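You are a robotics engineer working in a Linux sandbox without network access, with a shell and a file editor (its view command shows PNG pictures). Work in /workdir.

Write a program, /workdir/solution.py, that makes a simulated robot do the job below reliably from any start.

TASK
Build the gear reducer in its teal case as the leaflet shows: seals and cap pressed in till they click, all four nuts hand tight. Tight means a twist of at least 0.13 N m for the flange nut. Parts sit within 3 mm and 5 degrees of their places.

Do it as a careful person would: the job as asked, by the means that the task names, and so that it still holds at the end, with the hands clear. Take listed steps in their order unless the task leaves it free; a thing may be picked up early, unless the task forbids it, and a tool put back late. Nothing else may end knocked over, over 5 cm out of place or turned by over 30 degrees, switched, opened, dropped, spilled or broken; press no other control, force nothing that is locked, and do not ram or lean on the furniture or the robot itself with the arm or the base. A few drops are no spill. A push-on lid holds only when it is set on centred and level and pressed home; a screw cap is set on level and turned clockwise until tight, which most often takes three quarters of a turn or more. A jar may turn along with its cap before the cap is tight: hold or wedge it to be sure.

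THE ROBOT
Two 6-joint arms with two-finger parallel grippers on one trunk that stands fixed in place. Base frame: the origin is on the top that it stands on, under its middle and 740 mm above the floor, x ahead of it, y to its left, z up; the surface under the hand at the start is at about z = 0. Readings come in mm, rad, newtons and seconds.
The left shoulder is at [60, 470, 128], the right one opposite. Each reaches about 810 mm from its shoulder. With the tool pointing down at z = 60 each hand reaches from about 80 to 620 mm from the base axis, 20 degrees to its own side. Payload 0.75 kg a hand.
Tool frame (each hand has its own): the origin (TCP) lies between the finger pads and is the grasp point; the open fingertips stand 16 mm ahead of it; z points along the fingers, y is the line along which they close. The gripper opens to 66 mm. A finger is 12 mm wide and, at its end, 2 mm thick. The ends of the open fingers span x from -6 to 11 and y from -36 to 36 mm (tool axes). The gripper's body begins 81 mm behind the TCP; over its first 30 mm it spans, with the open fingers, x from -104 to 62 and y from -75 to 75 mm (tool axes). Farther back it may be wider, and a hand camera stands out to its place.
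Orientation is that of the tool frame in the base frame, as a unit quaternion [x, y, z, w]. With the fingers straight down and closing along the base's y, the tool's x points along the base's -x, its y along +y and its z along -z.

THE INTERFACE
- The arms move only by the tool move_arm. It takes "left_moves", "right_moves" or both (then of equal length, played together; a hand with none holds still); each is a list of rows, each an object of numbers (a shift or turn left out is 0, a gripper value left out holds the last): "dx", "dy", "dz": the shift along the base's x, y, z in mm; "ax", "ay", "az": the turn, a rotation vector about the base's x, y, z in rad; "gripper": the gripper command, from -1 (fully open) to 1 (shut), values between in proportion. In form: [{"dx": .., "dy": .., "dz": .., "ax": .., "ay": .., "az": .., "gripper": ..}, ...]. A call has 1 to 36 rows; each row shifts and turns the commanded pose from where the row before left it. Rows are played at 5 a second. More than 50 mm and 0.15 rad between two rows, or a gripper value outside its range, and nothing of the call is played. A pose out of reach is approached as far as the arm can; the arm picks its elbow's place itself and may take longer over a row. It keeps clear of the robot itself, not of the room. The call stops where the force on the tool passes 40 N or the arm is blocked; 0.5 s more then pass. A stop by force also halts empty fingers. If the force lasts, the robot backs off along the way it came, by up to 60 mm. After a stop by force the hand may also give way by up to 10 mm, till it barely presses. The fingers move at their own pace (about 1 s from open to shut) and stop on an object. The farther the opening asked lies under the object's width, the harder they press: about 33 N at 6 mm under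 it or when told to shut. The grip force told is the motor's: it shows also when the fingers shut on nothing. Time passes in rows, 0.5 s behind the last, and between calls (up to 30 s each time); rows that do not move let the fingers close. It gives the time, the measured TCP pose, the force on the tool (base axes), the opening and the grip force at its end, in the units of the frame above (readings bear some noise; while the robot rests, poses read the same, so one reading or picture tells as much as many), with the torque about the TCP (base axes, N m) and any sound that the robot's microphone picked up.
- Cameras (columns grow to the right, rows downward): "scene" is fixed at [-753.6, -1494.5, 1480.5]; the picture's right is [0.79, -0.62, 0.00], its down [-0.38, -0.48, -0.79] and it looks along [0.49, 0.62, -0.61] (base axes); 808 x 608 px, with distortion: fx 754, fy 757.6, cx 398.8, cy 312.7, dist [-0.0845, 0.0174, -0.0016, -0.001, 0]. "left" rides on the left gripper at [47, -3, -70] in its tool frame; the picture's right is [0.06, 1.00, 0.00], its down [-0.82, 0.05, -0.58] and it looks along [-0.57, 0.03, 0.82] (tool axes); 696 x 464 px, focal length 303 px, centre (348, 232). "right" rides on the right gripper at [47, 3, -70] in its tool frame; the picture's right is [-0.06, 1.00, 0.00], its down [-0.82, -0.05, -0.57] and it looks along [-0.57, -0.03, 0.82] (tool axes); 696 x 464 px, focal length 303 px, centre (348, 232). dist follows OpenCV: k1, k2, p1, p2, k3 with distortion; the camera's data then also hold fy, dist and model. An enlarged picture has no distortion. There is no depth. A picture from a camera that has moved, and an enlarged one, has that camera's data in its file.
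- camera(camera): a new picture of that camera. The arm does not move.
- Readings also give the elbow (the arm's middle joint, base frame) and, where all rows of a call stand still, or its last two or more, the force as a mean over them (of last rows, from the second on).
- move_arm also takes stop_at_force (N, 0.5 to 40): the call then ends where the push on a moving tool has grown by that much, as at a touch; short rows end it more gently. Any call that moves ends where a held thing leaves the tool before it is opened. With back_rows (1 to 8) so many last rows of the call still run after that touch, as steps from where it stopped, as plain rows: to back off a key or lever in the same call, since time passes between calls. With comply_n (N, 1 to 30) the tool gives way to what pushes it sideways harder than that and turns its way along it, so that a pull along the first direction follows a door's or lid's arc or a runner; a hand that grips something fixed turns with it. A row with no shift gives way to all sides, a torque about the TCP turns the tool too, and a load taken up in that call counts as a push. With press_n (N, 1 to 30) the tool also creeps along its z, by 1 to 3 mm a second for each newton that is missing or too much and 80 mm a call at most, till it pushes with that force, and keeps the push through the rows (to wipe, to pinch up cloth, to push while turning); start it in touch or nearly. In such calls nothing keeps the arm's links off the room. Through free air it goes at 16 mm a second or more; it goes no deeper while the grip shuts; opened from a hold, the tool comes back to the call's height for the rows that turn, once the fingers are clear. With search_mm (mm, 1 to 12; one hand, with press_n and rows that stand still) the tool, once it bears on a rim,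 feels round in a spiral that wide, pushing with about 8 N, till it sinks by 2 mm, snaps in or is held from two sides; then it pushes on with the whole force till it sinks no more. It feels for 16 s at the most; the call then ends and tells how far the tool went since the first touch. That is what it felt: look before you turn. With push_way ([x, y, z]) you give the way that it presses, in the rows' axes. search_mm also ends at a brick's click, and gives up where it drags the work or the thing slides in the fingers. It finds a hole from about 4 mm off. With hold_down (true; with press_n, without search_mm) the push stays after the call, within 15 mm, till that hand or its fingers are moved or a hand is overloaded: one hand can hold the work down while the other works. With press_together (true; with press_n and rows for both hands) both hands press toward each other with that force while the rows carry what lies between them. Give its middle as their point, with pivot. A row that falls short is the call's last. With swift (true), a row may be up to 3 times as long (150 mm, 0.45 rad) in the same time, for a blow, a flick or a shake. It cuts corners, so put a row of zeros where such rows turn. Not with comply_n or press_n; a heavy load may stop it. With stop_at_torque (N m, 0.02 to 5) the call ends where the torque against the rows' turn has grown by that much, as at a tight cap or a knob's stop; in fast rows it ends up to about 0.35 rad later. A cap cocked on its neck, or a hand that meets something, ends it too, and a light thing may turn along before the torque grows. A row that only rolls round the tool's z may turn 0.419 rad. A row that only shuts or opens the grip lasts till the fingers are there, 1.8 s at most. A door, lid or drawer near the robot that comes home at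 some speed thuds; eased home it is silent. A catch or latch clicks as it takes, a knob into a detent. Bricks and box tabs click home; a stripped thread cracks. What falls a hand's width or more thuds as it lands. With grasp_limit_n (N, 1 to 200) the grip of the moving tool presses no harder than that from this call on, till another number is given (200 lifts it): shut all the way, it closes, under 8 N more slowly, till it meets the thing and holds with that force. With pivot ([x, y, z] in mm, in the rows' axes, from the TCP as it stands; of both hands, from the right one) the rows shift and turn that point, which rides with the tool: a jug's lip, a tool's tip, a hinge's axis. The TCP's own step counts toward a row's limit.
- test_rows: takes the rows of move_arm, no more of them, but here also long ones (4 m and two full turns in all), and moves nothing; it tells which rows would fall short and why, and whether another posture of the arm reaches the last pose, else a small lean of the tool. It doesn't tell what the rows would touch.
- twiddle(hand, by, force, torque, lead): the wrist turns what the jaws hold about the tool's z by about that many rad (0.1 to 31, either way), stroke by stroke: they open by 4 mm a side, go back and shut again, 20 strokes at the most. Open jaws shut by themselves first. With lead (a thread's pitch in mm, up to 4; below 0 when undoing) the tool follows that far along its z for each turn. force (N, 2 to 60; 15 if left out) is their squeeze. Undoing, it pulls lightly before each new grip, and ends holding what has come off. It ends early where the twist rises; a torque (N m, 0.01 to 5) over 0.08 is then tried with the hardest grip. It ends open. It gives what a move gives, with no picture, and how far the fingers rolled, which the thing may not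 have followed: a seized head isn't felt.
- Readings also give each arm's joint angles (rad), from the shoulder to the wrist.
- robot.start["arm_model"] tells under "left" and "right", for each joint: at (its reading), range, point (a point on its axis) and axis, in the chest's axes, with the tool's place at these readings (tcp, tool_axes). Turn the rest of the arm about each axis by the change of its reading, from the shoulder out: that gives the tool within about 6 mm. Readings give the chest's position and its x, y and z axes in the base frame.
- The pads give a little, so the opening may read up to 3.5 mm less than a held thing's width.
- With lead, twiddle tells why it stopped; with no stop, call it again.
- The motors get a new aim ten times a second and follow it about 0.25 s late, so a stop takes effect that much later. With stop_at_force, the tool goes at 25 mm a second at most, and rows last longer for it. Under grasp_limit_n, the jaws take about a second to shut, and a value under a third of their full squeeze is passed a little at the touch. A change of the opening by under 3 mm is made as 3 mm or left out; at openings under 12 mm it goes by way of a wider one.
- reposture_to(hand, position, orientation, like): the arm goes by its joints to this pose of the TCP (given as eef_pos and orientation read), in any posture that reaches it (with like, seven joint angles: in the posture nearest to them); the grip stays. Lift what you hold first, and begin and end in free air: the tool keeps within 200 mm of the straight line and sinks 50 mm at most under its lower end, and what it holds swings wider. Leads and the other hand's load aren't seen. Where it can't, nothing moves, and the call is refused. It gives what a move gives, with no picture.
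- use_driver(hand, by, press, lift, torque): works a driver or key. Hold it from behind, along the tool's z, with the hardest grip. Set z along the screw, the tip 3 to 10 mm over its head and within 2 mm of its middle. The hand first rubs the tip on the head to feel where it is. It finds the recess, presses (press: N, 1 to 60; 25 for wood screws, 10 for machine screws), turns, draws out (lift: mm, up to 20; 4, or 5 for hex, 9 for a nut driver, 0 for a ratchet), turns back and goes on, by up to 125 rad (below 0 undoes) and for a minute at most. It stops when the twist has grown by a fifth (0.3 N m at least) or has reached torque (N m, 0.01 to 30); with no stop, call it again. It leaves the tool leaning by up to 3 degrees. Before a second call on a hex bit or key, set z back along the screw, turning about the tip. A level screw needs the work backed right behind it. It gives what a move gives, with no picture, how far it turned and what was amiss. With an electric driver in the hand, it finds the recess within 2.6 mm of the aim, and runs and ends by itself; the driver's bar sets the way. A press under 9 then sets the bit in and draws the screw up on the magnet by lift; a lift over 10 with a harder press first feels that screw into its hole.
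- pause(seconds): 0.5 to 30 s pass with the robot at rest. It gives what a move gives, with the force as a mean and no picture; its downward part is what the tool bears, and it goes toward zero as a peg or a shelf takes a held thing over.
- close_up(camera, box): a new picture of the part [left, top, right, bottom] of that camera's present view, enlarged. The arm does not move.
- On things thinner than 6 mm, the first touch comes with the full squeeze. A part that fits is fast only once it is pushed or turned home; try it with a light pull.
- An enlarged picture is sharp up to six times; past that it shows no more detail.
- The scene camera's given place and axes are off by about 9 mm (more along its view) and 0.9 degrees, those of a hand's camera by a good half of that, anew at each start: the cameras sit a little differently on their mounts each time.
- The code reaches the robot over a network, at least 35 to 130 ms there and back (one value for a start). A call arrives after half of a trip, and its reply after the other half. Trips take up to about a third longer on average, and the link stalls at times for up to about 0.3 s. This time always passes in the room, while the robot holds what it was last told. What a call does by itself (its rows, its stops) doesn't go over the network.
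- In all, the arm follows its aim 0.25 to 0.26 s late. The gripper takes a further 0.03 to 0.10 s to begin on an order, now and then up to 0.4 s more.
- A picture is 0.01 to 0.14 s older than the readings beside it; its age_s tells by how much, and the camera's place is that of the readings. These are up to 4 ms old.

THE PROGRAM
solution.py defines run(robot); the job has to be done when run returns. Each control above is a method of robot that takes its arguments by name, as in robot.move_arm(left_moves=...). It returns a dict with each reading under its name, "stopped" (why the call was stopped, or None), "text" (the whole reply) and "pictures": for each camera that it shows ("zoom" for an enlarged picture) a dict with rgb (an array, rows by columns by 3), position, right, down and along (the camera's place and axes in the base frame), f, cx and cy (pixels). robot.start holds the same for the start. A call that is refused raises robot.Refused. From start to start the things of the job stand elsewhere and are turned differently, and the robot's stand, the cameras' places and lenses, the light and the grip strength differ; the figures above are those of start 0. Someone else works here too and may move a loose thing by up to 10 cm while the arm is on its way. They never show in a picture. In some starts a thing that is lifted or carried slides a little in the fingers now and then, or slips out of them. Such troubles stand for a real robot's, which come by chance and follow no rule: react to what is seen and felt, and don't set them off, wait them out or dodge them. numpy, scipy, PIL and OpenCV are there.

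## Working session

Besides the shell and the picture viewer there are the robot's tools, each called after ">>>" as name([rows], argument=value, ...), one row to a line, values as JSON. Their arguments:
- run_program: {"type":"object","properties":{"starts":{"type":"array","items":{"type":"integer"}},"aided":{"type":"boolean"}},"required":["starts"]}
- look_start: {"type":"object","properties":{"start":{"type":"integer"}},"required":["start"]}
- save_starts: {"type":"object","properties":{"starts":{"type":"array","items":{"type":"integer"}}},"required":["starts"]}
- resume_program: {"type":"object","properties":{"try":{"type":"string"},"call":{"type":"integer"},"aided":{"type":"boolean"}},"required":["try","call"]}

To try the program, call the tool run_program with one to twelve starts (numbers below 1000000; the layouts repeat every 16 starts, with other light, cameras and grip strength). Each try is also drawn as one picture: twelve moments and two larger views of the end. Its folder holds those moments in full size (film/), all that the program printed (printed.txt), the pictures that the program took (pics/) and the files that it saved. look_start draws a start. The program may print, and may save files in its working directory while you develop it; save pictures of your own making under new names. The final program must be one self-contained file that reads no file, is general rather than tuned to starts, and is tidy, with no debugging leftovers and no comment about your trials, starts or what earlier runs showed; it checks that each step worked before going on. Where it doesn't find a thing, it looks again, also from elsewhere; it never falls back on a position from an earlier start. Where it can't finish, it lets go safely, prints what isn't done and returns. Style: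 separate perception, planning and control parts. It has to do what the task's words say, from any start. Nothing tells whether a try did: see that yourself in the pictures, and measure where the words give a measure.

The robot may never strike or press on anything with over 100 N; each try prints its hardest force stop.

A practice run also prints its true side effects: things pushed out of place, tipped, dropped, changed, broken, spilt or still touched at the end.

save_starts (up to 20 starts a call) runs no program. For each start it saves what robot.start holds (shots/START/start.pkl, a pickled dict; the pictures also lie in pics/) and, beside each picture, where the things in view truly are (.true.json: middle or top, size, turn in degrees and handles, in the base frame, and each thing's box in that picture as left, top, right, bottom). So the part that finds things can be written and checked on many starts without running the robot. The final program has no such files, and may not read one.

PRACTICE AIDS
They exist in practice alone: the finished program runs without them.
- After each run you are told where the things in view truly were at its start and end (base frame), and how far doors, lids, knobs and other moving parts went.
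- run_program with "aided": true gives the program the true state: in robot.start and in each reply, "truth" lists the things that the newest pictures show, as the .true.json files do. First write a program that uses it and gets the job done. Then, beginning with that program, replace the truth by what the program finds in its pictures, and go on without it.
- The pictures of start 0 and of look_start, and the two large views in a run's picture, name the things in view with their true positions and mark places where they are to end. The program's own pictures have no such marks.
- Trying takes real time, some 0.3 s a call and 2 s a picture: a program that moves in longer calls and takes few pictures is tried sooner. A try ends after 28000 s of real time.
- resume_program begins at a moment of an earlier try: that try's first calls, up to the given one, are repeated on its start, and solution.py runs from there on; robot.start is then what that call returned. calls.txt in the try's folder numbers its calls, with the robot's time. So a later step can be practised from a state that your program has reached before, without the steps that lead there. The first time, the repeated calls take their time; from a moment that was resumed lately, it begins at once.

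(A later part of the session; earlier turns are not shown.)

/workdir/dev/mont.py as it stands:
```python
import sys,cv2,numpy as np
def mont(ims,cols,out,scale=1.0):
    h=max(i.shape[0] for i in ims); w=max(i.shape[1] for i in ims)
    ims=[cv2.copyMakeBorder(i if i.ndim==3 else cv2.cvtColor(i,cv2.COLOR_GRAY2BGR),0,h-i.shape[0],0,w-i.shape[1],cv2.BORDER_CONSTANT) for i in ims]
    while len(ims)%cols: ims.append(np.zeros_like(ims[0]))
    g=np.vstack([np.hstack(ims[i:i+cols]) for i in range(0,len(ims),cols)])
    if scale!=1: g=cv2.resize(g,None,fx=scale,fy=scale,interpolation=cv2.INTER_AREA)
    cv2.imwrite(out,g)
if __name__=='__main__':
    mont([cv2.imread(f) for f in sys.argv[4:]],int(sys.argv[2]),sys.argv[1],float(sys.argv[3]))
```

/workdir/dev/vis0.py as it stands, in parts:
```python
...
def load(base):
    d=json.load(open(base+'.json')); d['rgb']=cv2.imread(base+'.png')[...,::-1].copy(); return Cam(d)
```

```bash
cd /workdir; cat dev/t_inh.py; cat dev/devtools.py; cat dev/lib.py; cat src/e_vision.py
```

```text
import re,glob,sys,numpy as np,collections
R=collections.defaultdict(list); S=collections.defaultdict(list)
for f in sorted(sum((glob.glob(f'/workdir/runs/{p}*/notes.txt') for p in sys.argv[1:]),[])):
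    part=None; d=f.split('/')[-2]
    for l in open(f):
        m=re.search(r'PLAN ([a-z ]+) \[',l)
        if m: part=m.group(1)
        m=re.search(r'p(\d+) in hand ([\d.]+) (\d+) \[([^\]]*)\]',l)
        if m:
            c=np.array(m.group(4).split(),float); R[part].append((float(m.group(2)),np.linalg.norm(c[:3]),np.linalg.norm(c[3:]),d,int(m.group(1))))
        m=re.search(r'p(\d+) sight ([a-z ]+) ([\d.]+) ',l)
        if m: S[m.group(2)].append((float(m.group(3)),d,int(m.group(1))))
for p,L in R.items():
    s=np.array([x[0] for x in L]); print('%-14s n=%d share pct'%(p,len(L)),np.percentile(s,[0,2,10,50]).round(2),' big:',' '.join('%s/%d:%.2f,%.1fmm,%.0fd'%(x[3][1:].replace('_start','_'),x[4],x[0],x[1],x[2]) for x in L if (x[1]>2.8 or x[2]>4 or x[0]<.5) and not (x[3]=='050_start61' and p=='input pinion') and not (p=='gasket' and x[1]<2.8 and x[2]<6))[:900])
for p,L in S.items():
    s=np.array([x[0] for x in L]); print('SIGHT %-14s n=%d'%(p,len(L)),np.percentile(s,[0,2,10,50]).round(2),' '.join('%s/%d:%.2f'%(x[1][1:].replace('_start','_'),x[2],x[0]) for x in L if x[0]<.6))

# ---- development only
import pickle, time, sys, traceback, os
np.set_printoptions(precision=2, suppress=True, linewidth=200)
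DEV = dict(pics=0, tag='', cell=None, calls=0, t0=time.time(), T={})
PARTS = {v.name: v for v in list(globals().values()) if isinstance(v, Part)}
NAMES={'small ball bearing':SMALL_BEARING,'large ball bearing':LARGE_BEARING,'small oil seal':SMALL_SEAL,'large oil seal':LARGE_SEAL,'blind cap':CAP,'spacer sleeve':SLEEVE,'hollow output shaft':HOLLOW_SHAFT,'input pinion shaft':PINION,'layshaft gear':LAYSHAFT,'bronze output wheel':WHEEL,'green gasket':GASKET,'gear case cover':COVER,'flange nut':NUT}
def note(*words):
    if words == (None,): return
    cell = DEV['cell']
    with open('notes.txt', 'a') as f:
        print('%4.0f %4.0f c%d p%d' % (time.time() - DEV['t0'], cell.link.readings['clock'] if cell else 0, DEV['calls'], DEV['pics']), *words, file=f)
def deg(d): return np.r_[d[:3], np.degrees(d[3:])]
def thin(view):
    return dict(jpg=cv2.imencode('.jpg', view.rgb, [1, 97, cv2.IMWRITE_JPEG_SAMPLING_FACTOR, cv2.IMWRITE_JPEG_SAMPLING_FACTOR_444])[1], f=view.f, centre=view.centre, read=view.read, pose=view.pose, side=view.side, tool_read=view.tool_read, tool=view.tool, opening=view.opening)
_look, _init, _fit_shape = Hand._view, Cell.__init__, fit_shape
def look(self, *a, **k):
    view = _look(self, *a, **k); view.number = DEV['pics']
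    with open('views.pkl', 'ab') as f:
        pickle.dump(dict(thin(view), wide=view.rgb.shape[1] > 1000, n=DEV['pics'], tag=DEV['tag'], case=self.calibration.case(), state=self.calibration.state, truth=DEV.get('truth')), f)
    return view
def fit_shape(views, shape, *a, **k):
    fit = _fit_shape(views, shape, *a, **k)
    for view in views if isinstance(views, list) else [views]:
        if hasattr(view, 'number'):
            with open('fits.pkl', 'ab') as f:
                pickle.dump((view.number, getattr(shape, 'name', 'case'), fit.matched, fit.share, fit.pose, view.project(seen_outline(view, shape, fit.pose).points).astype(np.float32)), f)
    return fit
_move = Link.move
def call(self, **k):
    stopped = _move(self, **k); r = self.readings; DEV['calls'] += 1
    with open('replies.txt', 'a') as f:
        print('#%d' % DEV['calls'], {a: (len(b) if 'moves' in a else b) for a, b in k.items()}, '\n', '\n'.join(l for l in r['text'].split('\n') if not l.startswith('truth')), file=f)
    extra = [l for l in r['text'].split('\n') if l.strip() and not l.startswith(('clock', 'left_', 'right_', 'chest', 'left joints', 'right joints', 'truth', 'stops so far', 'stopped in'))]
    if extra or stopped: note('  >>', stopped, ' | '.join(extra)[:400])
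    DEV['now'] = r.get('truth')
    return stopped
def picture(self, camera, box=None):
    reply = self.robot.camera(camera=camera) if box is None else self.robot.close_up(camera=camera, box=box)
    DEV['calls'] += 1; DEV['pics'] += 1; DEV['now'] = DEV['truth'] = reply.get('truth')
    for t in DEV['truth'] or []: DEV['T'][(t['name'], tuple(t['centre']))] = t
    return reply["pictures"][camera if box is None else "zoom"]
def init(self, robot):
    _init(self, robot); DEV['cell'] = self
Hand._view, Link.move, Link.picture, Cell.__init__ = look, call, picture, init
def tell(part=None, within=110):
    near = DEV['cell'].case[:3, 3]
    if not DEV.get('now'): return
    note('TRUTH', '; '.join('%s %s t%s y%s z%s' % (t['name'], (np.array(t['centre'][:2]) - near[:2]).round(), t['tilt'], t['yaw'], t['foot_top_z']) for t in DEV['now'] or [] if (part is None or NAMES.get(t['name']) is part) and length(np.array(t['centre'][:2]) - near[:2]) < within))
class Saver(pickle.Pickler):
    def persistent_id(self, o):
        if isinstance(o, Part): return ('part', o.name)
        if isinstance(o, Link): return ('link',)
        if isinstance(o, Step): return ('step', [s.name for s in STEPS].index(o.name))
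        if isinstance(o, Grip): return next(('grip', p.name, i) for p in PARTS.values() for i, g in enumerate([*p.grips, *p.side_grips]) if g is o)
class Loader(pickle.Unpickler):
    def persistent_load(self, k): return self.link if k[0] == 'link' else STEPS[k[1]] if k[0] == 'step' else PARTS[k[1]] if k[0] == 'part' else [*PARTS[k[1]].grips, *PARTS[k[1]].side_grips][k[2]]
    def find_class(self, m, n): return globals()[n] if n in globals() and not m.startswith('numpy') else super().find_class(m, n)
def checkpoint(state, name=''):
    import types; m = types.ModuleType(__name__); m.__dict__.update(globals()); sys.modules[__name__] = m
    with open('ck_%d.pkl' % DEV['calls'], 'wb') as f: Saver(f).dump((state, DEV['cell'], DEV['calls'], DEV['pics'], DEV['cell'].link.readings['clock']))
    note('CHECKPOINT', name, DEV['calls'])
def restore(robot):
    if robot.start['clock'] < 0.5: return None
    with open(open('/workdir/dev/resume.txt').read().strip(), 'rb') as f:
        loader = Loader(f); loader.link = Link(robot); state, DEV['cell'], DEV['calls'], DEV['pics'], clock = loader.load()
    for h in DEV['cell'].hands.values(): h.__dict__.setdefault('sag', np.zeros(6))
    note('RESUMED', clock, robot.start['clock']); return state
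def begin(job):
    DEV['tag'] = job.todo[0].name; checkpoint(job, job.todo[0].name)
    if job.todo[0].name == STOP: raise Hopeless('dev stop')
STOP = None
def run(robot):
    job = restore(robot)
    if job is None: DEV['tag'] = 'round'; job = Job(robot)
    try: job.build()
    except (Trouble, Hopeless) as reason:
        note('GAVE UP', repr(reason)); print('Stopped:', reason, job.todo[0].name)
    except Exception:
        note('CRASH', traceback.format_exc()); print('crash', job.todo[0].name)
    else: note('BUILT'); print('built')
    pickle.dump((job.cell.calibration.state, job.cell.calibration.covariance, job.cell.calibration.rough_case), open('cal.pkl', 'wb'))
    job.stand_clear()
import sys,pickle,time,glob,json; sys.path.insert(0,'/workdir/dev')
for f in sorted(glob.glob('/workdir/src/*.py')): exec(compile(open(f).read(),f,'exec'))
from mont import mont
np.set_printoptions(precision=2,suppress=True,linewidth=200)
def draw(v,shape,F,col=(0,255,255),im=None,k=1):
    if im is None: im=cv2.resize(v.rgb[...,::-1],None,fx=k,fy=k,interpolation=cv2.INTER_CUBIC)
    for u in v.project(seen_outline(v,shape,F).points): cv2.circle(im,tuple((((u+.5)*k-.5)*16).astype(int)),14,col,-1,cv2.LINE_AA,4)
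    return im
def oldview(e):
    h=e['hand']; r=e['r']
    return View(e['pic'],h,pose(r[h+'_eef_pos'],Rotation.from_quat(r[h+'_orientation']).as_matrix()),r[h+'_gripper_width'])
def deg(d): return np.r_[d[:3],np.degrees(d[3:])]
def note(*a): print(*a)
def load_views(d,sel=None):
    out=[]
    with open(f'/workdir/runs/{d}/views.pkl','rb') as f:
        while True:
            try: e=pickle.load(f)
            except EOFError: break
            if sel and not sel(e): continue
            R=e['read']; v=View(dict(rgb=cv2.imdecode(e['jpg'],1),f=e['f'],cx=e['centre'][0],cy=e['centre'][1],position=R[:3,3],right=R[:3,0],down=R[:3,1],along=R[:3,2]),e['side'],e['tool_read'],e['opening'])
            v.pose,v.tool,v.e=e['pose'],e['tool'],e
            for c in finger_hulls(v.opening): v.hide(carry(v.tool,c),int(v.f/60))
            out.append(v)
    return out
def load_cal(d):
    s=pickle.load(open('/workdir/shots/0/start.pkl','rb'))
    C=Calibration({h:Kinematics(s['arm_model'][h],np.array([0,0,128.])) for h in SIDES}); C.state,C.covariance,C.rough_case=pickle.load(open(f'/workdir/runs/{d}/cal.pkl','rb')); return C
def label(im,t):
    im=np.ascontiguousarray(im); cv2.putText(im,str(t),(5,20),0,.7,(255,0,255),2); return im
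NAMES={'small ball bearing':SMALL_BEARING,'large ball bearing':LARGE_BEARING,'small oil seal':SMALL_SEAL,'large oil seal':LARGE_SEAL,'blind cap':CAP,'spacer sleeve':SLEEVE,'hollow output shaft':HOLLOW_SHAFT,'input pinion shaft':PINION,'layshaft gear':LAYSHAFT,'bronze output wheel':WHEEL,'green gasket':GASKET,'gear case cover':COVER,'flange nut':NUT}
def true_items(d):
    L=[]
    for (n,c),t in pickle.load(open(f'/workdir/runs/{d}/truth.pkl','rb')).items():
        p=NAMES.get(n)
        if p is None or any(i.part is p and length(i.t['centre'][:2]-np.array(c[:2]))<20 for i in L): continue
        F=pose([c[0],c[1],t['foot_top_z'][0]],turn(Z*rad(t['yaw']+(90 if p in (GASKET,COVER) else -90))))
        L.append(Item(p,F@pose([0,12*(p in (GASKET,COVER)),0]))); L[-1].t=t
    return L
def sweep_views(d):
    C=load_cal(d)
    if d.startswith('028'):
        T=load_views(d,lambda e:e['n']<=10 or 14<=e['n']<=25); V=[]
        for a,b in zip(T[::2],T[1::2]):
            R=a.read; v=View(side_by_side(dict(rgb=a.rgb,f=a.f,cx=a.centre[0],cy=a.centre[1],position=R[:3,3],right=R[:3,0],down=R[:3,1],along=R[:3,2]),dict(rgb=b.rgb)),a.side,a.tool_read,a.opening); v.e=a.e; V.append(v)
    else: V=load_views(d,lambda e:e['tag']=='round' and e['f']>500 and len(e['jpg'])>0 and e.get('wide'))
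    return C,[C.place(v) for v in V]

# ======================================================================================
# PERCEPTION: pictures and edge fitting
# ======================================================================================


class View:
    """A picture with its camera. 'read' is the camera's pose as read, 'pose' the best estimate."""

    def __init__(self, picture, side=None, tool_read=None, opening=None):
        self.side, self.tool_read, self.tool, self.opening = side, tool_read, tool_read, opening
        self.rgb = picture["rgb"]
        self.f, self.centre = picture["f"], np.array([picture["cx"], picture["cy"]], float)
        axes = np.array([picture["right"], picture["down"], picture["along"]], float).T
        self.read = pose(picture["position"], Rotation.from_matrix(axes).as_matrix())
        self.pose = self.read
        logs = np.log(cv2.GaussianBlur(self.rgb.astype(np.float32), (0, 0), 0.7) + 12)
        self.cues = logs @ np.float32([[1 / 3, 1, 0], [1 / 3, -1, 1], [1 / 3, 0, -1]])
        self.hidden = np.zeros(self.rgb.shape[:2], np.uint8)

    @property
    def eye(self):
        return self.pose[:3, 3]

    def depth(self, points):
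        return (points - self.eye) @ self.pose[:3, 2]

    def project(self, points):
        local = (np.asarray(points, float) - self.eye) @ self.pose[:3, :3]
        return local[..., :2] / np.maximum(local[..., 2:], 1.0) * self.f + self.centre

    def ray(self, pixels):
        flat = (np.asarray(pixels, float) - self.centre) / self.f
        return np.concatenate([flat, np.ones(flat.shape[:-1] + (1,))], -1) @ self.pose[:3, :3].T

    def on_level(self, pixels, z):
        rays = self.ray(pixels)
        return self.eye + rays * (z - self.eye[2]) / np.minimum(rays[..., 2:], -1e-3)

    def sample(self, pixels, image=None):
        pixels = np.asarray(pixels, np.float32)
        flat = pixels.reshape(-1, 2)
        padded = np.pad(flat, ((0, -len(flat) % 1024 + 1024), (0, 0))).reshape(-1, 1024, 2)
        image = self.cues if image is None else image
        values = cv2.remap(image, padded, None, cv2.INTER_LINEAR, borderMode=cv2.BORDER_REPLICATE)
        return values.reshape((-1,) + image.shape[2:])[:len(flat)].reshape(pixels.shape[:-1] + image.shape[2:])

    def shows(self, pixels, hidden=None):
        height, width = self.hidden.shape
        inside = ((pixels > 3) & (pixels < (width - 4, height - 4))).all(-1)
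        return inside & (self.sample(pixels, self.hidden if hidden is None else hidden) == 0)

    def hide(self, points, margin=3):
        """Marks the hull of these points as covered by something near."""
        points = points[self.depth(points) > 5]
        if len(points) > 2:
            hull = cv2.convexHull(np.clip(self.project(points), -20000, 20000).astype(np.int32))
            cv2.fillPoly(self.hidden, [hull], 255)
            cv2.polylines(self.hidden, [hull], True, 255, 2 * margin + 1)

    def normals(self, outline):
        """Pixels of an outline's points and the outward directions across it in the picture."""
        pixels = self.project(outline.points)
        along = unit(self.project(outline.points + 0.1 * outline.along) - pixels)
        normals = along[:, ::-1] * (1, -1)
        outward = self.project(outline.points + 0.1 * outline.across) - pixels
        return pixels, normals * np.where((outward * normals).sum(1) < 0, -1, 1)[:, None]


def side_by_side(left, right):
    """Two neighbouring enlargements as one picture of even exposure."""
    gain = np.median((left["rgb"][:, -1] + 1.0) / (right["rgb"][:, 0] + 1.0), axis=0)
    return dict(left, rgb=np.hstack([left["rgb"], np.clip(right["rgb"] * gain, 0, 255).astype(np.uint8)]))


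def edge_strength(change, cue):
    """How strongly colour changes look like the edges that their cues describe."""
    vague = ~cue.any(-1)
    size = np.sqrt(((change * np.float32([0.7, 1.5, 1.5])) ** 2).sum(-1))
    return np.where(vague, size, (change * cue).sum(-1))


def find_edges(view, outline, reach, faint):
    """Looks across an outline for its edges. Gives pixels, normals, offsets and which were found."""
    pixels, normals = view.normals(outline)
    pitch = max(0.5, reach / 14)
    gap = max(1, int(round(1.0 / pitch)))
    offsets = np.arange(-np.ceil(reach / pitch) - gap, np.ceil(reach / pitch) + gap + 1) * pitch
    across = pixels[:, None] + offsets[None, :, None] * normals[:, None]
    sideways = normals[:, None, ::-1] * (1.2, -1.2)
    strips = sum(view.sample(across + k * sideways) for k in (-1, 0, 1)) / 3
    strength = edge_strength(strips[:, 2 * gap:] - strips[:, :-2 * gap], outline.cue[:, None])
    offsets = offsets[gap:-gap]
    peak = np.zeros(strength.shape, bool)
    peak[:, 1:-1] = (strength[:, 1:-1] >= strength[:, 2:]) & (strength[:, 1:-1] > strength[:, :-2])
    merit = np.sqrt(np.maximum(strength, 0)) * peak * (1 - 0.4 * (offsets / reach) ** 2)
    rows, best = np.arange(len(outline)), np.clip(merit.argmax(1), 1, len(offsets) - 2)
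    before, at, after = (strength[rows, best + k] for k in (-1, 0, 1))
    fine = np.clip(0.5 * (before - after) / np.minimum(before - 2 * at + after, -1e-6), -1, 1)
    found = peak[rows, best] & (at > faint)
    return pixels, normals, offsets[best] + fine * pitch, found


@dataclass
class Fit:
    """A shape's pose in a picture, what the picture tells of it and how well the edges agree."""
    pose: np.ndarray
    information: np.ndarray
    matched: int
    share: float

    def spread(self, prior):
        return np.linalg.inv(self.information + np.linalg.inv(prior))


def seen_outline(view, shape, frame):
    outline = shape(carry(inverse(frame), view.eye)).placed(frame)
    return outline[view.shows(view.project(outline.points)) & (view.depth(outline.points) > 10)]


def fit_shape(views, shape, guess, prior, reaches, start=None, faint=0.06):
    """Fits a shape (its outline as a function of the eye) to pictures. Reaches are in mm."""
    views = views if isinstance(views, list) else [views]
    frame, stiffness = guess if start is None else start, np.linalg.inv(prior)
    information, matched, total = np.zeros((6, 6)), 0, 0
    for reach in reaches:
        slopes, misses, grains, total = [], [], [], 0
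        for view in views:
            outline = seen_outline(view, shape, frame)
            if len(outline) < 4:
                continue
            scale = view.f / np.median(view.depth(outline.points))
            window = max(2.0, reach * scale)
            pixels, normals, offsets, found = find_edges(view, outline, window, faint)
            points, flat = outline.points[found], (pixels[found] - view.centre) / view.f
            gradient = np.c_[normals[found], -(normals[found] * flat).sum(1)] @ view.pose[:3, :3].T
            gradient *= view.f / view.depth(points)[:, None]
            slopes.append(np.c_[gradient, np.cross(points - frame[:3, 3], gradient)])
            misses.append(offsets[found])
            grains.append(np.tile([max(0.6, 0.12 * scale), window], (found.sum(), 1)))
            total += len(outline)
        if not total:
            return Fit(frame, np.zeros((6, 6)), 0, 0.0)
        slopes, misses, (grain, window) = np.vstack(slopes), np.concatenate(misses), np.vstack(grains).T
        pull, step = difference(guess, frame), np.zeros(6)
        for shrink in (0.7, 0.5, 0.35, 0.25, 0.2, 0.2):
            width = np.maximum(grain, window * shrink)
            weights = 1 / (1 + ((misses - slopes @ step) / width) ** 2) ** 2 / (2.5 * width) ** 2
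            information = slopes.T @ (slopes * weights[:, None])
            step = np.linalg.solve(information + stiffness, slopes.T @ (weights * misses) + stiffness @ pull)
        matched = int((abs(misses - slopes @ step) < 1.6 * grain).sum())
        frame = nudged(frame, step)
    return Fit(frame, information, matched, matched / total)


def edge_score(view, outline, pixels, normals, gap):
    """The mean edge strength along outlines drawn at these pixels (any leading axes)."""
    smooth = cv2.GaussianBlur(view.cues, (0, 0), 0.6 * gap)
    change = view.sample(pixels + gap * normals, smooth) - view.sample(pixels - gap * normals, smooth)
    return (np.clip(edge_strength(change, outline.cue), -0.3, 0.3) * view.shows(pixels)).mean(-1)


def mark_scores(view, mark, frames):
    """How sharply all the edges of a small mark show, for each of its possible poses."""
    gap = float(np.clip(0.3 * view.f / view.depth(frames[0][:3, 3]), 1, 2))
    pixels, normals = (np.array(column) for column in zip(*(view.normals(mark.placed(frame)) for frame in frames)))
    sharp = cv2.GaussianBlur(view.cues, (0, 0), 0.5 * gap) - cv2.GaussianBlur(view.cues, (0, 0), 3 * gap)
    change = view.sample(pixels + gap * normals, sharp) - view.sample(pixels - gap * normals, sharp)
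    strength = np.minimum(edge_strength(change, mark.cue), 0.5) * view.shows(pixels)
    return np.exp(np.log(strength + 0.01).mean(-1))


def best_shifts(view, shape, frame, reach, pitch, count=1):
    """Slides a shape sideways to the line of sight, and gives the poses at which its edges match best."""
    outline = seen_outline(view, shape, frame)
    if len(outline) < 8:
        return [frame]
    outline = outline[::max(1, len(outline) // 150)]
    depth = np.median(view.depth(outline.points))
    scale = view.f / depth
    pixels, normals = view.normals(outline)
    steps = np.arange(-reach, reach + 0.1, pitch) * scale
    grid = np.stack(np.meshgrid(steps, steps), -1)
    score = edge_score(view, outline, pixels + grid[:, :, None], normals, max(1.0, 0.8 * pitch * scale))
    score = np.where(score >= cv2.dilate(score.astype(np.float32), np.ones((5, 5))) - 1e-6, score, -1)
    order = np.argsort(-score.ravel())[:count]
    return [shifted(frame, view.pose[:3, :2] @ shift / scale) for shift in grid.reshape(-1, 2)[order]]
```

```bash
cd /workdir; cat src/d_zparts.py
```

```text
# ======================================================================================
# GEOMETRY: the parts
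# ======================================================================================


class Prism:
    """An upright piece of a thing, between the heights low and high."""

    def distance(self, points, footed=False):
        """Signed distance from the piece. A footed piece reaches down to the table."""
        along = points[..., 2] - self.high
        return from_block(self.across(points), along if footed else np.maximum(along, self.low - points[..., 2]))

    def corners(self):
        return np.vstack([self.border() + z * Z for z in (self.low, self.high)])


@dataclass
class Tube(Prism):
    """A round piece. A drawn tube's flanks belong to the part's outline."""
    inner: float
    outer: float
    low: float
    high: float
    centre: tuple = (0.0, 0.0)
    drawn: bool = True

    def across(self, points):
        radius = np.hypot(points[..., 0] - self.centre[0], points[..., 1] - self.centre[1])
        return np.maximum(radius - self.outer, self.inner - radius if self.inner else -np.inf)

    def border(self):
        return arc(self.outer, 0, ANY, 24, self.centre).points


class Hexagon(Tube):
    """A piece with six flats, one of them across the x axis."""

    def across(self, points):
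        flats = (points @ radial(np.arange(6) * np.pi / 3).T).max(-1)
        return np.maximum(flats - self.outer, self.inner - np.hypot(points[..., 0], points[..., 1]))


@dataclass
class Block(Prism):
    half: tuple
    low: float
    high: float
    centre: tuple = (0.0, 0.0)
    drawn = False

    def across(self, points):
        return from_block(*np.moveaxis(abs(points[..., :2] - self.centre) - self.half, -1, 0))

    def border(self):
        return np.c_[np.array([[1, 1], [-1, 1], [-1, -1], [1, -1]]) * self.half + self.centre, np.zeros(4)]


class Wedge(Block):
    """A block whose top slopes down to the table on the side of -x."""

    def distance(self, points, footed=False):
        run = points[..., 0] - self.centre[0] + self.half[0]
        slope = np.arctan2(self.high, 2 * self.half[0])
        return np.maximum(super().distance(points, footed), (points[..., 2] - 3) * np.cos(slope) - run * np.sin(slope))


@dataclass
class Wall(Prism):
    """A piece that follows the case's wall."""
    low: float
    high: float
    drawn = False

    def across(self, points):
        return np.maximum(OUTSIDE.distance(points), -INSIDE.distance(points))

    def border(self):
        return OUTSIDE.outline(0, ANY, 8).points


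@dataclass(frozen=True)
class Grip:
    """Where the pads close on a part: between two heights, on something of this width."""
    width: float
    low: float
    high: float
    aside: float = 0.0          # how far the pads' middle lies off the centre, along their line
    centre: tuple = (0.0, 0.0)
    facings: tuple = ()         # in the part's frame; any will do if none is given
    room: float = 7.0           # the gap on each side before the fingers close
    ease: float = 7.0           # the gap on each side after they have let go
    toll: float = 0.0           # how much less it is liked than the usual grip


@dataclass(eq=False)
class Part:
    """A kind of thing. Its frame lies in its underside, on its axis."""
    name: str
    pieces: list
    edges: list = ()
    grips: list = ()
    swatches: list = ()         # (colour, points) as seen from above
    fold: int = 0               # how often its outline repeats in a turn; 0 if it is round
    tumbles: tuple = ()         # the angles at which it lies when it has fallen over
    side_grips: list = ()       # further grips for when it has fallen over
    heavy: bool = False         # whether an arm at long reach can hardly lift it
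    matt: bool = False          # whether its sides look darker than its top
    reaches: tuple = (1.5, 1.0, 0.8, 0.6, 0.5)      # how far its edges are looked for, round by round
    plain: float = 0.45         # the share of its edges that shows in a close view when it is there

    def __post_init__(self):
        self.hull = np.vstack([piece.corners() for piece in self.pieces])
        self.height = float(self.hull[:, 2].max())
        self.radius = float(np.hypot(*self.hull[:, :2].T).max())

    def distance(self, points, footed=False):
        return np.min([piece.distance(points, footed) for piece in self.pieces], axis=0)

    def resting(self, tilt, spin):
        """The part's pose on the table, with its top fallen by this tilt towards this direction."""
        axes = turn(spin * Z) @ turn(tilt * Y)
        return pose(-(self.hull @ axes[2]).min() * Z, axes)

    def __call__(self, eye):
        """The part's edges that an eye can see."""
        sides = [flanks(tube.outer, tube.low + 1, tube.high - 1, eye, ANY, int(tube.high - tube.low) // 2, tube.centre)
                 for tube in self.pieces if tube.drawn and tube.high - tube.low > 5]
        edges = Outline.join(self.edges)
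        outline = Outline.join([edges.shaded(eye) if self.matt else edges] + sides)
        return outline[in_sight(outline.points, eye, lambda points: self.distance(points) < -0.4)]


def ring(radius, z, centre=(0, 0)):
    return arc(radius, z, ANY, 12, centre).points


def grid(xs, ys, z):
    return np.array([[x, y, z] for x in xs for y in ys], float)


def teeth(count, root, tip, z):
    """The tooth flanks on a gear's face, with a gap on the x axis."""
    pieces = []
    for angle in (np.arange(count) + 0.5) * 2 * np.pi / count:
        for side in (1, -1):
            pieces.append(segment([root + 0.8, 1.6 * side, z], [tip - 0.5, 0.7 * side, z], side * Y, ANY, 2)
                          .placed(pose(axes=turn(angle * Z))))
    return Outline.join(pieces)


def hexagon(across, z):
    sides = [segment([across / 2, -across * 0.25, z], [across / 2, across * 0.25, z], X, ANY, 6)]
    return Outline.join([sides[0].placed(pose(axes=turn(k * np.pi / 3 * Z))) for k in range(6)])


def wall_grips(bore, outer, height):
    """Grips on a ring with one finger in its bore, where it must not jam by going deep or by opening."""
    chord, depth = np.sqrt(bore ** 2 - 6 ** 2), min(5.0, bore / 2)
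    return [Grip(outer - chord, height - depth, height, side * (outer + chord) / 2,
                 room=min(7.0, chord - 0.8), ease=min(7.0, chord - 2.6), toll=6) for side in (1, -1)]


def bearing(name, bore, inner_ring, outer_ring, outer, height):
    return Part(name, [Tube(bore, outer, 0, height, drawn=False)],
                [arc(inner_ring, height - 1.3, REDDER), arc(outer_ring, height - 1.3, LESS_RED, 60),
                 arc(outer, height - 1.3, ANY, 30), arc(bore, height - 1.3, ANY, 20)],
                [Grip(2 * outer, height - 6, height)] + wall_grips(bore, outer, height),
                [("red", ring((inner_ring + outer_ring) / 2, height)), ("not red", ring(bore - 3, height)),
                 ("table", ring(outer + 9, 0))])


def seal(name, bore, outer):
    return Part(name, [Tube(bore, outer, 0, 8)],
                [arc(outer, 7, ANY, 60), arc(outer, 0.8, ANY, 60), arc(bore, 7, ANY, 30), arc(bore, 0.8, ANY, 30)],
                [Grip(2 * outer, 3, 8)] + wall_grips(bore, outer, 8),
                [("black", ring(outer - 5, 8)), ("not black", ring(bore - 5, 4)), ("table", ring(outer + 7, 0))])


SMALL_BEARING = bearing("small bearing", 7.55, 10.1, 15.05, 17.5, 11)
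LARGE_BEARING = bearing("large bearing", 12.55, 15.25, 20.65, 23.5, 12)
SMALL_SEAL, LARGE_SEAL = seal("small seal", 7.65, 19), seal("large seal", 12.65, 25)

CAP = Part("cap", [Tube(0, 19, 0, 8)], [arc(19, 7, ANY, 60), arc(19, 0.6, LESS_YELLOW, 60)], [Grip(38, 3, 8)],
           [("yellow", ring(14, 8)), ("not rough", ring(5, 8)), ("table", ring(26, 0))])

SLEEVE = Part("sleeve", [Tube(12.7, 16.1, 0, 16.5, drawn=False)],
              [arc(16.1, 15.7, ANY, 60), arc(12.7, 15.7, ANY, 50), arc(16.1, 0.5, ANY, 30)],
              [Grip(32.2, 6, 16.5)] + wall_grips(12.7, 16.1, 16.5),
              [("rough", ring(14.5, 14)), ("dim", ring(7, 8)), ("not rough", ring(2, 8)), ("table", ring(26, 0))],
              plain=0.55)

NUT = Part("nut", [Tube(5.3, 10.6, 0, 2.3), Hexagon(5.3, 8.5, 2.3, 12, drawn=False)],
           [hexagon(15.8, 12), hexagon(17, 11.25), hexagon(17, 2.6)]
           + [arc(radius, z, ANY, 30) for radius, z in ((5.93, 12), (5.32, 11.3), (5.32, 0.3), (10.5, 2.1), (10.8, 0.3))],
           [Grip(17, 4.5, 12, facings=tuple(np.pi / 6 + np.arange(6) * np.pi / 3), room=6),
            Grip(18, 4, 12, room=5, toll=7)],
           [("grey", ring(7, 12)), ("rough", ring(5, 12)), ("dim", ring(1.5, 12)), ("table", ring(19, 0))],
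           fold=6, reaches=(0.7, 0.5, 0.35, 0.3, 0.3), plain=0.58)

KEY = Outline.join([segment([14.5, -2.2, 33], [14.5, 2.2, 33], X, ANY, 8)]
                   + [segment([12.5, 2.65 * side, 33], [14.2, 2.65 * side, 33], side * Y, ANY, 8) for side in (1, -1)]
                   + [segment([14.55, 2.65 * side, 18], [14.55, 2.65 * side, 31], side * Y, ANY, 8) for side in (1, -1)])
HOLLOW_SHAFT = Part("hollow shaft", [Tube(8, 12.25, 14, 88), Tube(8, 15.5, 11.5, 14), Tube(8, 12.25, 0, 11.5)],
                    [arc(7.85, 86.8, BRIGHTER, 40), arc(12.25, 86.7, ANY, 50), arc(15.5, 13.4, ANY, 50), arc(12.25, 1, ANY, 30)],
                    [Grip(24.5, 68, 88)],
                    [("rough", ring(9, 88)), ("grey", ring(10, 88)), ("dim", ring(3, 88)), ("not table", ring(5, 70)), ("not table", ring(14, 12))],
                    tumbles=(rad(92.5),), side_grips=[Grip(24.5, 74, 84), Grip(24.5, 42, 52)])

PINION = Part("input pinion",
              [Tube(0, 7.25, 57.5, 104), Tube(0, 10, 48, 57.5), Tube(0, 11.5, 30, 48, drawn=False),
               Tube(0, 10, 10.5, 30), Tube(0, 7.25, 0, 10.5), Tube(14.5, 15.8, 30, 48)],
              [arc(7.25, 103.2, ANY, 30), arc(10, 56.7, ANY, 30), arc(10, 48, ANY, 20), arc(10, 11.2, ANY, 20),
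               arc(7.25, 1, ANY, 20), teeth(14, 11.5, 16, 48)],
              [Grip(14.5, 82, 104)],
              [("grey", ring(3, 104)), ("not grey", ring(22, 104)), ("rough", ring(13, 48)), ("grey", ring(12, 48)),
               ("not rough", ring(27, 42))],
              fold=14, tumbles=(rad(98),),
              side_grips=[Grip(14.5, 90, 98), Grip(14.5, 62, 72), Grip(31, 34, 44, toll=2), Grip(20, 14, 24, toll=4)])

LAYSHAFT = Part("layshaft",
                [Tube(0, 7.25, 57.5, 68), Tube(0, 10, 46, 57.5), Tube(0, 33, 34, 46, drawn=False), Tube(0, 15, 13, 34),
                 Tube(0, 10, 10.5, 13), Tube(0, 7.25, 0, 10.5), Tube(35, 35.8, 34, 46)],
                [arc(7.25, 66.8, ANY, 24), arc(9.7, 57.4, ANY, 24), arc(27, 45.7, BRIGHTER, 60), arc(13, 45.7, ANY, 30),
                 arc(7.25, 1, ANY, 20), teeth(34, 31.3, 35.8, 45.7)],
                [Grip(20, 47.5, 57.5)],
                [("grey", ring(21, 46)), ("rough", ring(34, 44)), ("table", ring(50, 30))], fold=34, tumbles=(rad(50),),
                side_grips=[Grip(14.5, 59.5, 68, toll=6)], heavy=True)

KEYWAY = Outline.join([segment([16.2, -3.3, 26], [16.2, 3.3, 26], X, ANY, 10)]
                      + [segment([13, 3.9 * side, 26], [15.8, 3.9 * side, 26], side * Y, ANY, 6) for side in (1, -1)])
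WHEEL = Part("wheel", [Tube(12.6, 19.2, 0, 26, drawn=False), Tube(12.6, 45.5, 0, 9, drawn=False), Tube(36.2, 45.5, 0, 12)],
             [arc(13.1, 26, ANY, 40, span=(0.4, 2 * np.pi - 0.4)), arc(18.9, 26, ANY, 50), arc(36.2, 12, ANY, 80),
              arc(41.1, 12, ANY, 44, span=(-np.pi / 44, 87 * np.pi / 44)), teeth(44, 40.7, 45, 12)],
             [Grip(38.4, 14.5, 26)],
             [("bronze", ring(29, 12)), ("rough", ring(43, 12)), ("dim", ring(5, 20)), ("table", ring(56, 0))],
             fold=44, heavy=True)


def between_ears(oval, z):
    outline = oval.outline(z, ANY)
    return outline[from_studs(outline.points) > 17]


# For each boss of the cover: its place and the radii of its opening, its mouth and its outside.
BOSSES = [(-57.75, 17.0, 25.55, 28.45), (0.0, 11.5, 19.15, 22.85), (47.7, 11.5, 19.15, 22.85)]
EAR_TOP, BOSS_TOP = 16.0, 23.0
COVER_SIDE = between_ears(Oval(-57.6, 58.05, 47.55, 44.2), 6.3)
COVER = Part("cover",
             [Tube(mouth, outer, 6, BOSS_TOP, (0, y), drawn=False) for y, _, mouth, outer in BOSSES]
             + [Tube(5.5, 10.9, 0, EAR_TOP, tuple(stud), drawn=False) for stud in STUDS]
             + [Tube(opening, radius, 0, 6, (0, y), drawn=False) for (y, opening, _, _), radius in zip(BOSSES, (57.5, 50, 44))],
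             [arc(mouth, BOSS_TOP, DARKER, 36, (0, y)).as_hole() for y, _, mouth, _ in BOSSES]
             + [arc(outer, BOSS_TOP, DARKER, 36, (0, y)) for y, _, _, outer in BOSSES]
             + [arc(5.43, EAR_TOP, ANY, 20, stud).as_hole() for stud in STUDS]
             + [arc(10.85, EAR_TOP, ANY, 24, stud) for stud in STUDS] + [COVER_SIDE],
             [Grip(45.6, 9, 23, facings=(np.pi / 2, -np.pi / 2), room=6)],
             [("teal", OUTSIDE.grown(-6).outline(4, ANY, 4).points), ("not teal", COVER_SIDE.points[::6] * (1.15, 1.07, 0)),
              ("teal", np.vstack([ring(8, 14, stud)[::2] for stud in STUDS]))], fold=1, matt=True)

GASKET = Part("gasket",
              [Tube(5.6, 11.3, 0, 2, tuple(stud)) for stud in STUDS] + [Wall(0, 2)],
              [between_ears(Oval(-57.1, 58.25, 47.73, 44.4), 2), Oval(-57.66, 50.72, 48.4, 36.6).outline(2, ANY).as_hole()]
              + [arc(5.42, 2, ANY, 24, stud).as_hole() for stud in STUDS]
              + [arc(11.48, 2, ANY, 16, stud, np.pi * (stud[0] < 0) + np.array([-1.3, 1.3])) for stud in STUDS],
              [Grip(7.5, low, 2, centre=(side * 46.9, 4.0), toll=toll,
                    facings=(side * OUTSIDE.taper + np.pi / 2, side * OUTSIDE.taper - np.pi / 2))
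               for low, toll in ((-3, 0), (0.1, 20)) for side in (1, -1)],
              [("green", OUTSIDE.grown(-3.3).outline(2, ANY, 6).points + 5 * Z), ("not green", ring(25, 7)),
               ("green", np.vstack([ring(8, 7, stud)[::2] for stud in STUDS]))], fold=1, matt=True)

CASE = Part("case",
            [Block((83.4, 121.15), 0, PLATE_TOP, (0, -13.15)), Wall(0, RIM)]
            + [Tube(0, 11.1, 0, RIM, tuple(stud), drawn=False) for stud in STUDS]
            + [Tube(0, 4.9, RIM, STUD_TOP, tuple(stud)) for stud in STUDS],
            [arc(radius, FLOOR, REDDER, 36, (0, y)) for y, radius in POCKETS.items()] + [rim_outline()])
MAST = Part("mast", [Tube(0, 55, 0, 40), Tube(0, 50, 0, 600)])
PEDESTAL = Part("arm's foot", [Tube(0, 108, 0, 22), Tube(0, 65, 0, 170)])
RACK_FLOOR = 4.0
RACK = Part("rack", [Block((27, 103), 0, 14)], fold=2,
            swatches=[("pale", grid((-18, 18), range(-90, 91, 20), 12)), ("not pale", grid((-34, 34), range(-90, 91, 20), 12)),
                      ("not pale", grid((-15, 0, 15), (-112, 112), 12))])
TRAY = Part("tray", [Block((80, 78), 0, 3, (0, -13))] + [Block((80, 4), 0, 10, (0, y)) for y in (-85, -11, 59)])
LEAFLET = Part("leaflet", [Wedge((58, 213), 0, 275, (57, 0))], fold=1,
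               swatches=[("pale", grid((4,), range(-200, 201, 25), 6)), ("not table", grid((20, 40), range(-200, 201, 50), 30)),
                         ("table", grid((-8,), range(-200, 201, 25), 0)), ("table", grid((0, 12), (-226, 226), 0))])


@dataclass(eq=False)
class Item:
    """A thing and where it is."""
    part: Part
    pose: np.ndarray

    @property
    def place(self):
        return self.pose[:3, 3]

    @property
    def middle(self):
        return carry(self.pose, self.part.height / 2 * Z)

    @property
    def grips(self):
        return self.part.grips if self.upright else [*self.part.grips, *self.part.side_grips]

    @property
    def hull(self):
        return carry(self.pose, self.part.hull)

    @property
    def footprint(self):
        return cv2.convexHull(self.hull[:, :2].astype(np.float32))

    @property
    def upright(self):
        return lean_of(self.pose) < rad(20)

    def distance(self, points, footed=False):
        return self.part.distance(carry(inverse(self.pose), points), footed and self.upright)

    def outline(self, eye):
        return self.part(carry(inverse(self.pose), eye)).placed(self.pose)


class Bench:
    """Everything on the table."""

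    def __init__(self, case, fixtures):
        self.case, self.fixtures, self.loose, self.fitted = Item(CASE, case), fixtures, [], []
        self.bare_spots = []        # (place, radius) of patches of bare table

    def things(self, ignore=()):
        return [item for item in [self.case] + self.fixtures + self.fitted + self.loose if item not in ignore]

    def fitted_one(self, part):
        return next((item for item in self.fitted if item.part is part), None)

    def on_case(self, item):
        return item.place[2] > PLATE_TOP + 4 and self.case.part.pieces[0].across(carry(inverse(self.case.pose), item.place)) < 0

    def grounds(self, part, frame):
        """The heights of what a part may rest on at this place."""
        if part is GASKET:
            return TRAY.height, 0.0
        in_rack = any(item.part is RACK and item.distance(frame[:3, 3], footed=True) < -8 for item in self.fixtures)
        return (RACK_FLOOR if in_rack and part.tumbles and lean_of(frame) < rad(20) else 0.0,)

    def has_room_for(self, item):
        """Whether a part's place is not taken by something else."""
        bearers = (TRAY,) if item.part is GASKET else (RACK,) if item.place[2] > 0 and item.upright else ()
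        own = item.footprint
        others = [other.footprint for other in self.things([item]) if other.part not in bearers]
        return all(cv2.intersectConvexConvex(own, other)[0] < 0.3 * min(cv2.contourArea(own), cv2.contourArea(other))
                   for other in others)

    def free_spots(self, item):
        """Places on the table with room around them for a part."""
        radius = np.linalg.norm((item.hull - item.middle)[:, :2], axis=1).max()
        clearance = self.clearance([item], radius + 22)
        return [place for place, bare in self.bare_spots if bare > radius and clearance(place[None]) >= radius + 22]

    def clearance(self, ignore=(), enough=12.0):
        """A function that tells how near points come to anything on their way down from above."""
        boxes = [(item, item.hull[:, :2].min(0) - enough, item.hull.max(0) + enough) for item in self.things(ignore)]

        def nearest(points):
            least, low, high = enough, points.min(0), points.max(0)
            for item, start, end in boxes:
                if (high[:2] > start).all() and (low < end).all():
                    near = points[(points[:, :2] > start).all(1) & (points < end).all(1)]
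                    least = min(least, item.distance(near, footed=True).min(initial=enough))
            return least
        return nearest

    def covers(self, points, eye, ignore=()):
        """Whether the case or its parts stand between points and an eye."""
        items = [item for item in [self.case] + self.fitted if item not in ignore]

        def solid(probes):
            inside = np.zeros(probes.shape[:-1], bool)
            for item in items:
                near = ((probes > item.hull.min(0)) & (probes < item.hull.max(0))).all(-1)
                inside[near] |= item.distance(probes[near]) < -0.4
            return inside
        return ~in_sight(points, eye, solid)

    def uncovered(self, item):
        """The shape of a fitted part without the edges that the rest of the assembly covers."""
        def shape(eye):
            outline = item.part(eye)
            return outline[~self.covers(carry(item.pose, outline.points), carry(item.pose, eye), ignore=[item])]
        return shape

    def assembly(self, eye):
        """The edges of the case and its parts that an eye sees, as a shape in the case's frame."""
        into_case = inverse(self.case.pose)
        outline = Outline.join([item.outline(eye) for item in [self.case] + self.fitted])
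        closed = RIM + 3.5 if self.fitted_one(COVER) else RIM + 0.5 if self.fitted_one(GASKET) else 0
        outline = Outline.join([outline[outline.points[:, 2] > closed],
                                plate_outline(carry(into_case, eye)).placed(self.case.pose)])
        outline = outline[~self.covers(outline.points, eye)].placed(into_case)
        return lambda _eye: outline
```

```bash
cd /workdir; cat > dev/t_inh2.py <<'E'
import re,glob,sys,pickle,numpy as np,collections
from scipy.spatial.transform import Rotation as Ro
np.set_printoptions(precision=1,suppress=True)
for f in sorted(sum((glob.glob(f'/workdir/runs/{p}*/notes.txt') for p in sys.argv[1:]),[])):
    d=f.split('/')[-2]; P={}
    for l in open(f):
        m=re.search(r'p(\d+) in hand ([\d.]+) (\d+) \[([^\]]*)\]',l)
        if m: P[int(m.group(1))]=np.array(m.group(4).split(),float)
    F=collections.defaultdict(list)
    with open(f.replace('notes.txt','fits.pkl'),'rb') as g:
        while True:
            try: e=pickle.load(g)
            except EOFError: break
            if e[0] in P: F[e[0]].append(e[:5])
    for n,L in F.items():
        b=max(L,key=lambda e:e[2]); a=L[0]; c=max(L,key=lambda e:e[3]*e[2]**.5)
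        def dist(a,b): return np.linalg.norm(a[4][:3,3]-b[4][:3,3]), np.degrees(np.arccos(np.clip(a[4][:3,2]@b[4][:3,2],-1,1)))
        dd=dist(a,b)
        if dd[0]>1.5 or dd[1]>2.5:
            print(d[1:].replace('_start','_'),n,a[1],'first %d %.2f | best %d %.2f  %.1fmm %.0fd | sq %d %.2f %.1fmm %.0fd'%(a[2],a[3],b[2],b[3],*dd,c[2],c[3],*dist(a,c)), P[n])
E
python dev/t_inh2.py 045 048 050 | grep -v "50_61.*pinion" | head -100
```

```text
45_32 153 gasket first 46 0.37 | best 73 0.55  2.4mm 3d | sq 73 0.55 2.4mm 3d [ 0.4  0.1  2.4  2.2  0.3 -0.4]
45_32 232 large seal first 71 0.58 | best 74 0.60  1.0mm 5d | sq 74 0.60 1.0mm 5d [ 0.2  0.   0.7 -0.2 -5.5 -0.1]
45_33 65 small bearing first 15 0.16 | best 68 0.78  2.7mm 0d | sq 68 0.78 2.7mm 0d [-2.5  0.2  0.2 -0.2 -0.   0.4]
45_33 87 wheel first 206 0.69 | best 208 0.71  1.5mm 1d | sq 208 0.71 1.5mm 1d [ 0.7 -0.1 -0.8  0.2  0.2 -0.1]
45_33 111 layshaft first 97 0.54 | best 104 0.58  1.7mm 2d | sq 104 0.58 1.7mm 2d [ 3.6 -0.  -1.3 -0.1  4.2  0.4]
45_43 286 nut first 70 0.50 | best 111 0.88  3.4mm 10d | sq 111 0.88 3.4mm 10d [-1.2  1.2 -2.  -7.7 -1.3  4.2]
45_46 111 wheel first 137 0.48 | best 152 0.54  1.6mm 2d | sq 152 0.54 1.6mm 2d [ 1.4  0.2 -0.8 -0.1  2.7  0.6]
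45_47 47 large bearing first 14 0.15 | best 75 0.85  3.1mm 1d | sq 75 0.85 3.1mm 1d [-3.2 -0.2  0.4  0.3 -0.4 -0.6]
48_46 141 wheel first 96 0.34 | best 165 0.57  2.4mm 6d | sq 165 0.57 2.4mm 6d [ 2.5 -1.3  2.   0.7  7.5 -1.8]
48_46 263 large seal first 61 0.60 | best 64 0.60  1.0mm 8d | sq 64 0.60 1.0mm 8d [-0.8 -0.1  1.8 -0.1 -8.5 -0.1]
48_46 268 large seal first 47 0.44 | best 84 0.68  1.8mm 19d | sq 84 0.68 1.8mm 19d [ 1.5  0.2 -1.6 -0.  19.4 -0.1]
48_47 203 small seal first 50 0.46 | best 64 0.50  4.9mm 7d | sq 64 0.50 4.9mm 7d [ 3.8 -1.9  1.   0.1  5.5 -0.1]
48_47 204 small seal first 68 0.53 | best 81 0.62  3.2mm 14d | sq 81 0.62 3.2mm 14d [ -0.7  -2.7   2.7  -0.1 -15.4   0.1]
48_49 145 input pinion first 44 0.28 | best 57 0.34  10.5mm 7d | sq 57 0.34 10.5mm 7d [ 0.5 -0.7  8.7  0.3 -4.5 -0.3]
48_49 146 input pinion first 49 0.30 | best 58 0.35  3.0mm 1d | sq 58 0.35 3.0mm 1d [ 3.7 -0.6  1.4  0.2  1.1  0.4]
48_49 150 input pinion first 64 0.39 | best 82 0.48  8.3mm 5d | sq 82 0.48 8.3mm 5d [-0.4 -1.1  8.   0.8 -4.7 -0.1]
48_49 156 gasket first 24 0.65 | best 25 0.57  3.2mm 4d | sq 24 0.65 0.0mm 0d [-0.5 -0.3  3.7  3.2 -1.1 -1. ]
48_49 263 small bearing first 16 0.16 | best 100 0.80  2.2mm 1d | sq 100 0.80 2.2mm 1d [ 1.4 -0.3  2.1  0.1  0.4 -0.2]
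48_49 285 cap first 27 0.42 | best 68 0.96  3.4mm 2d | sq 68 0.96 3.4mm 2d [ 1.1  0.1  2.8  0.1  0.8 -0.1]
48_50 122 input pinion first 91 0.56 | best 95 0.60  3.0mm 3d | sq 95 0.60 3.0mm 3d [-2.7  0.2  1.5 -0.2 -3.2 -0.3]
48_51 110 sleeve first 40 0.44 | best 86 0.93  3.2mm 9d | sq 86 0.93 3.2mm 9d [ 3.5 -0.3  0.8  0.4 10.1 -0.3]
48_51 120 layshaft first 71 0.39 | best 98 0.56  4.6mm 6d | sq 98 0.56 4.6mm 6d [-4.2 -0.2  4.  -0.3 -6.2 -0.7]
48_51 129 input pinion first 65 0.42 | best 125 0.76  3.4mm 0d | sq 125 0.76 3.4mm 0d [ 2.6  0.7  3.2 -0.5  0.7 -0.6]
48_51 180 small bearing first 17 0.32 | best 21 0.27  1.9mm 6d | sq 8 0.53 2.2mm 5d [-1.4  0.8  0.6  0.1 -5.  -0.2]
48_51 181 small bearing first 11 0.20 | best 21 0.26  1.7mm 5d | sq 10 0.62 2.4mm 9d [-1.1  0.9  0.4  0.1 -4.5 -0.1]
48_51 182 small bearing first 9 0.16 | best 27 0.33  1.7mm 4d | sq 27 0.33 1.7mm 4d [-0.6  1.6  0.3  0.  -4.3 -0. ]
48_51 219 large seal first 67 0.54 | best 81 0.65  0.8mm 5d | sq 81 0.65 0.8mm 5d [-0.1 -0.3  1.5 -0.3 -5.3 -0.2]
48_51 221 large seal first 44 0.35 | best 116 0.94  3.3mm 24d | sq 116 0.94 3.3mm 24d [ 2.2  0.2 -3.7 -0.4 24.2  0.2]
48_54 194 input pinion first 69 0.50 | best 84 0.61  3.7mm 3d | sq 84 0.61 3.7mm 3d [-3.1  0.   4.9 -0.1 -3.7  0.1]
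48_54 237 input pinion first 37 0.27 | best 63 0.46  5.8mm 3d | sq 63 0.46 5.8mm 3d [-5.4  0.2  8.1  0.2 -5.2  0.2]
50_54 125 input pinion first 81 0.59 | best 96 0.71  6.6mm 4d | sq 96 0.71 6.6mm 4d [-5.2 -0.7  6.8  0.2 -5.2 -0.1]
50_54 173 cover first 45 0.17 | best 176 0.69  3.4mm 5d | sq 176 0.69 3.4mm 5d [ 2.7  0.1 -0.3 -0.3  7.8  0.1]
50_55 133 gasket first 52 0.35 | best 99 0.67  1.8mm 2d | sq 99 0.67 1.8mm 2d [-0.2 -0.2  1.6  1.8 -0.  -0.2]
50_58 160 input pinion first 77 0.51 | best 106 0.71  2.4mm 1d | sq 106 0.71 2.4mm 1d [ 3.   0.2 -1.2 -0.2  1.7  0.2]
50_58 161 input pinion first 73 0.47 | best 102 0.64  2.5mm 1d | sq 102 0.64 2.5mm 1d [ 2.9  0.6 -0.5 -0.3  1.7  0.1]
50_58 163 input pinion first 79 0.51 | best 88 0.54  5.7mm 4d | sq 88 0.54 5.7mm 4d [ 5.9 -0.6 -2.1  0.5  4.7  0.3]
50_58 166 input pinion first 91 0.55 | best 93 0.58  3.0mm 3d | sq 93 0.58 3.0mm 3d [ 5.2  0.4 -1.4  0.   4.2  0.7]
50_60 66 small bearing first 8 0.09 | best 59 0.83  4.7mm 5d | sq 59 0.83 4.7mm 5d [-4.4 -0.3 -2.6 -0.1 -5.   0. ]
50_61 245 gasket first 52 0.54 | best 60 0.50  4.0mm 4d | sq 52 0.54 0.0mm 0d [ 0.4  0.1  4.2 -3.3 -0.7  1.5]
50_61 251 gasket first 54 0.44 | best 74 0.66  2.1mm 2d | sq 74 0.66 2.1mm 2d [-0.5 -0.1 -1.7  1.3 -1.1 -0.1]
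50_67 77 hollow shaft first 63 0.41 | best 99 0.62  2.5mm 3d | sq 99 0.62 2.5mm 3d [-0.8  0.1  2.  -0.1 -1.5  0.2]
50_67 170 gasket first 40 0.58 | best 42 0.45  9.1mm 7d | sq 40 0.59 0.0mm 0d [ 8.   1.   4.8  0.3  6.6 -1.1]
50_67 171 gasket first 15 0.17 | best 30 0.27  7.1mm 24d | sq 22 0.35 4.6mm 23d [ 0.6 -6.  -4.2 -0.8 23.8  0.4]
50_67 186 large bearing first 47 0.34 | best 108 0.76  2.5mm 2d | sq 108 0.76 2.5mm 2d [-0.2 -0.3  3.7 -0.1  0.9  0. ]
50_67 235 small bearing first 14 0.15 | best 55 0.64  1.7mm 1d | sq 55 0.64 1.7mm 1d [-1.2  1.2 -0.4  0.2  1.1  0.3]
```

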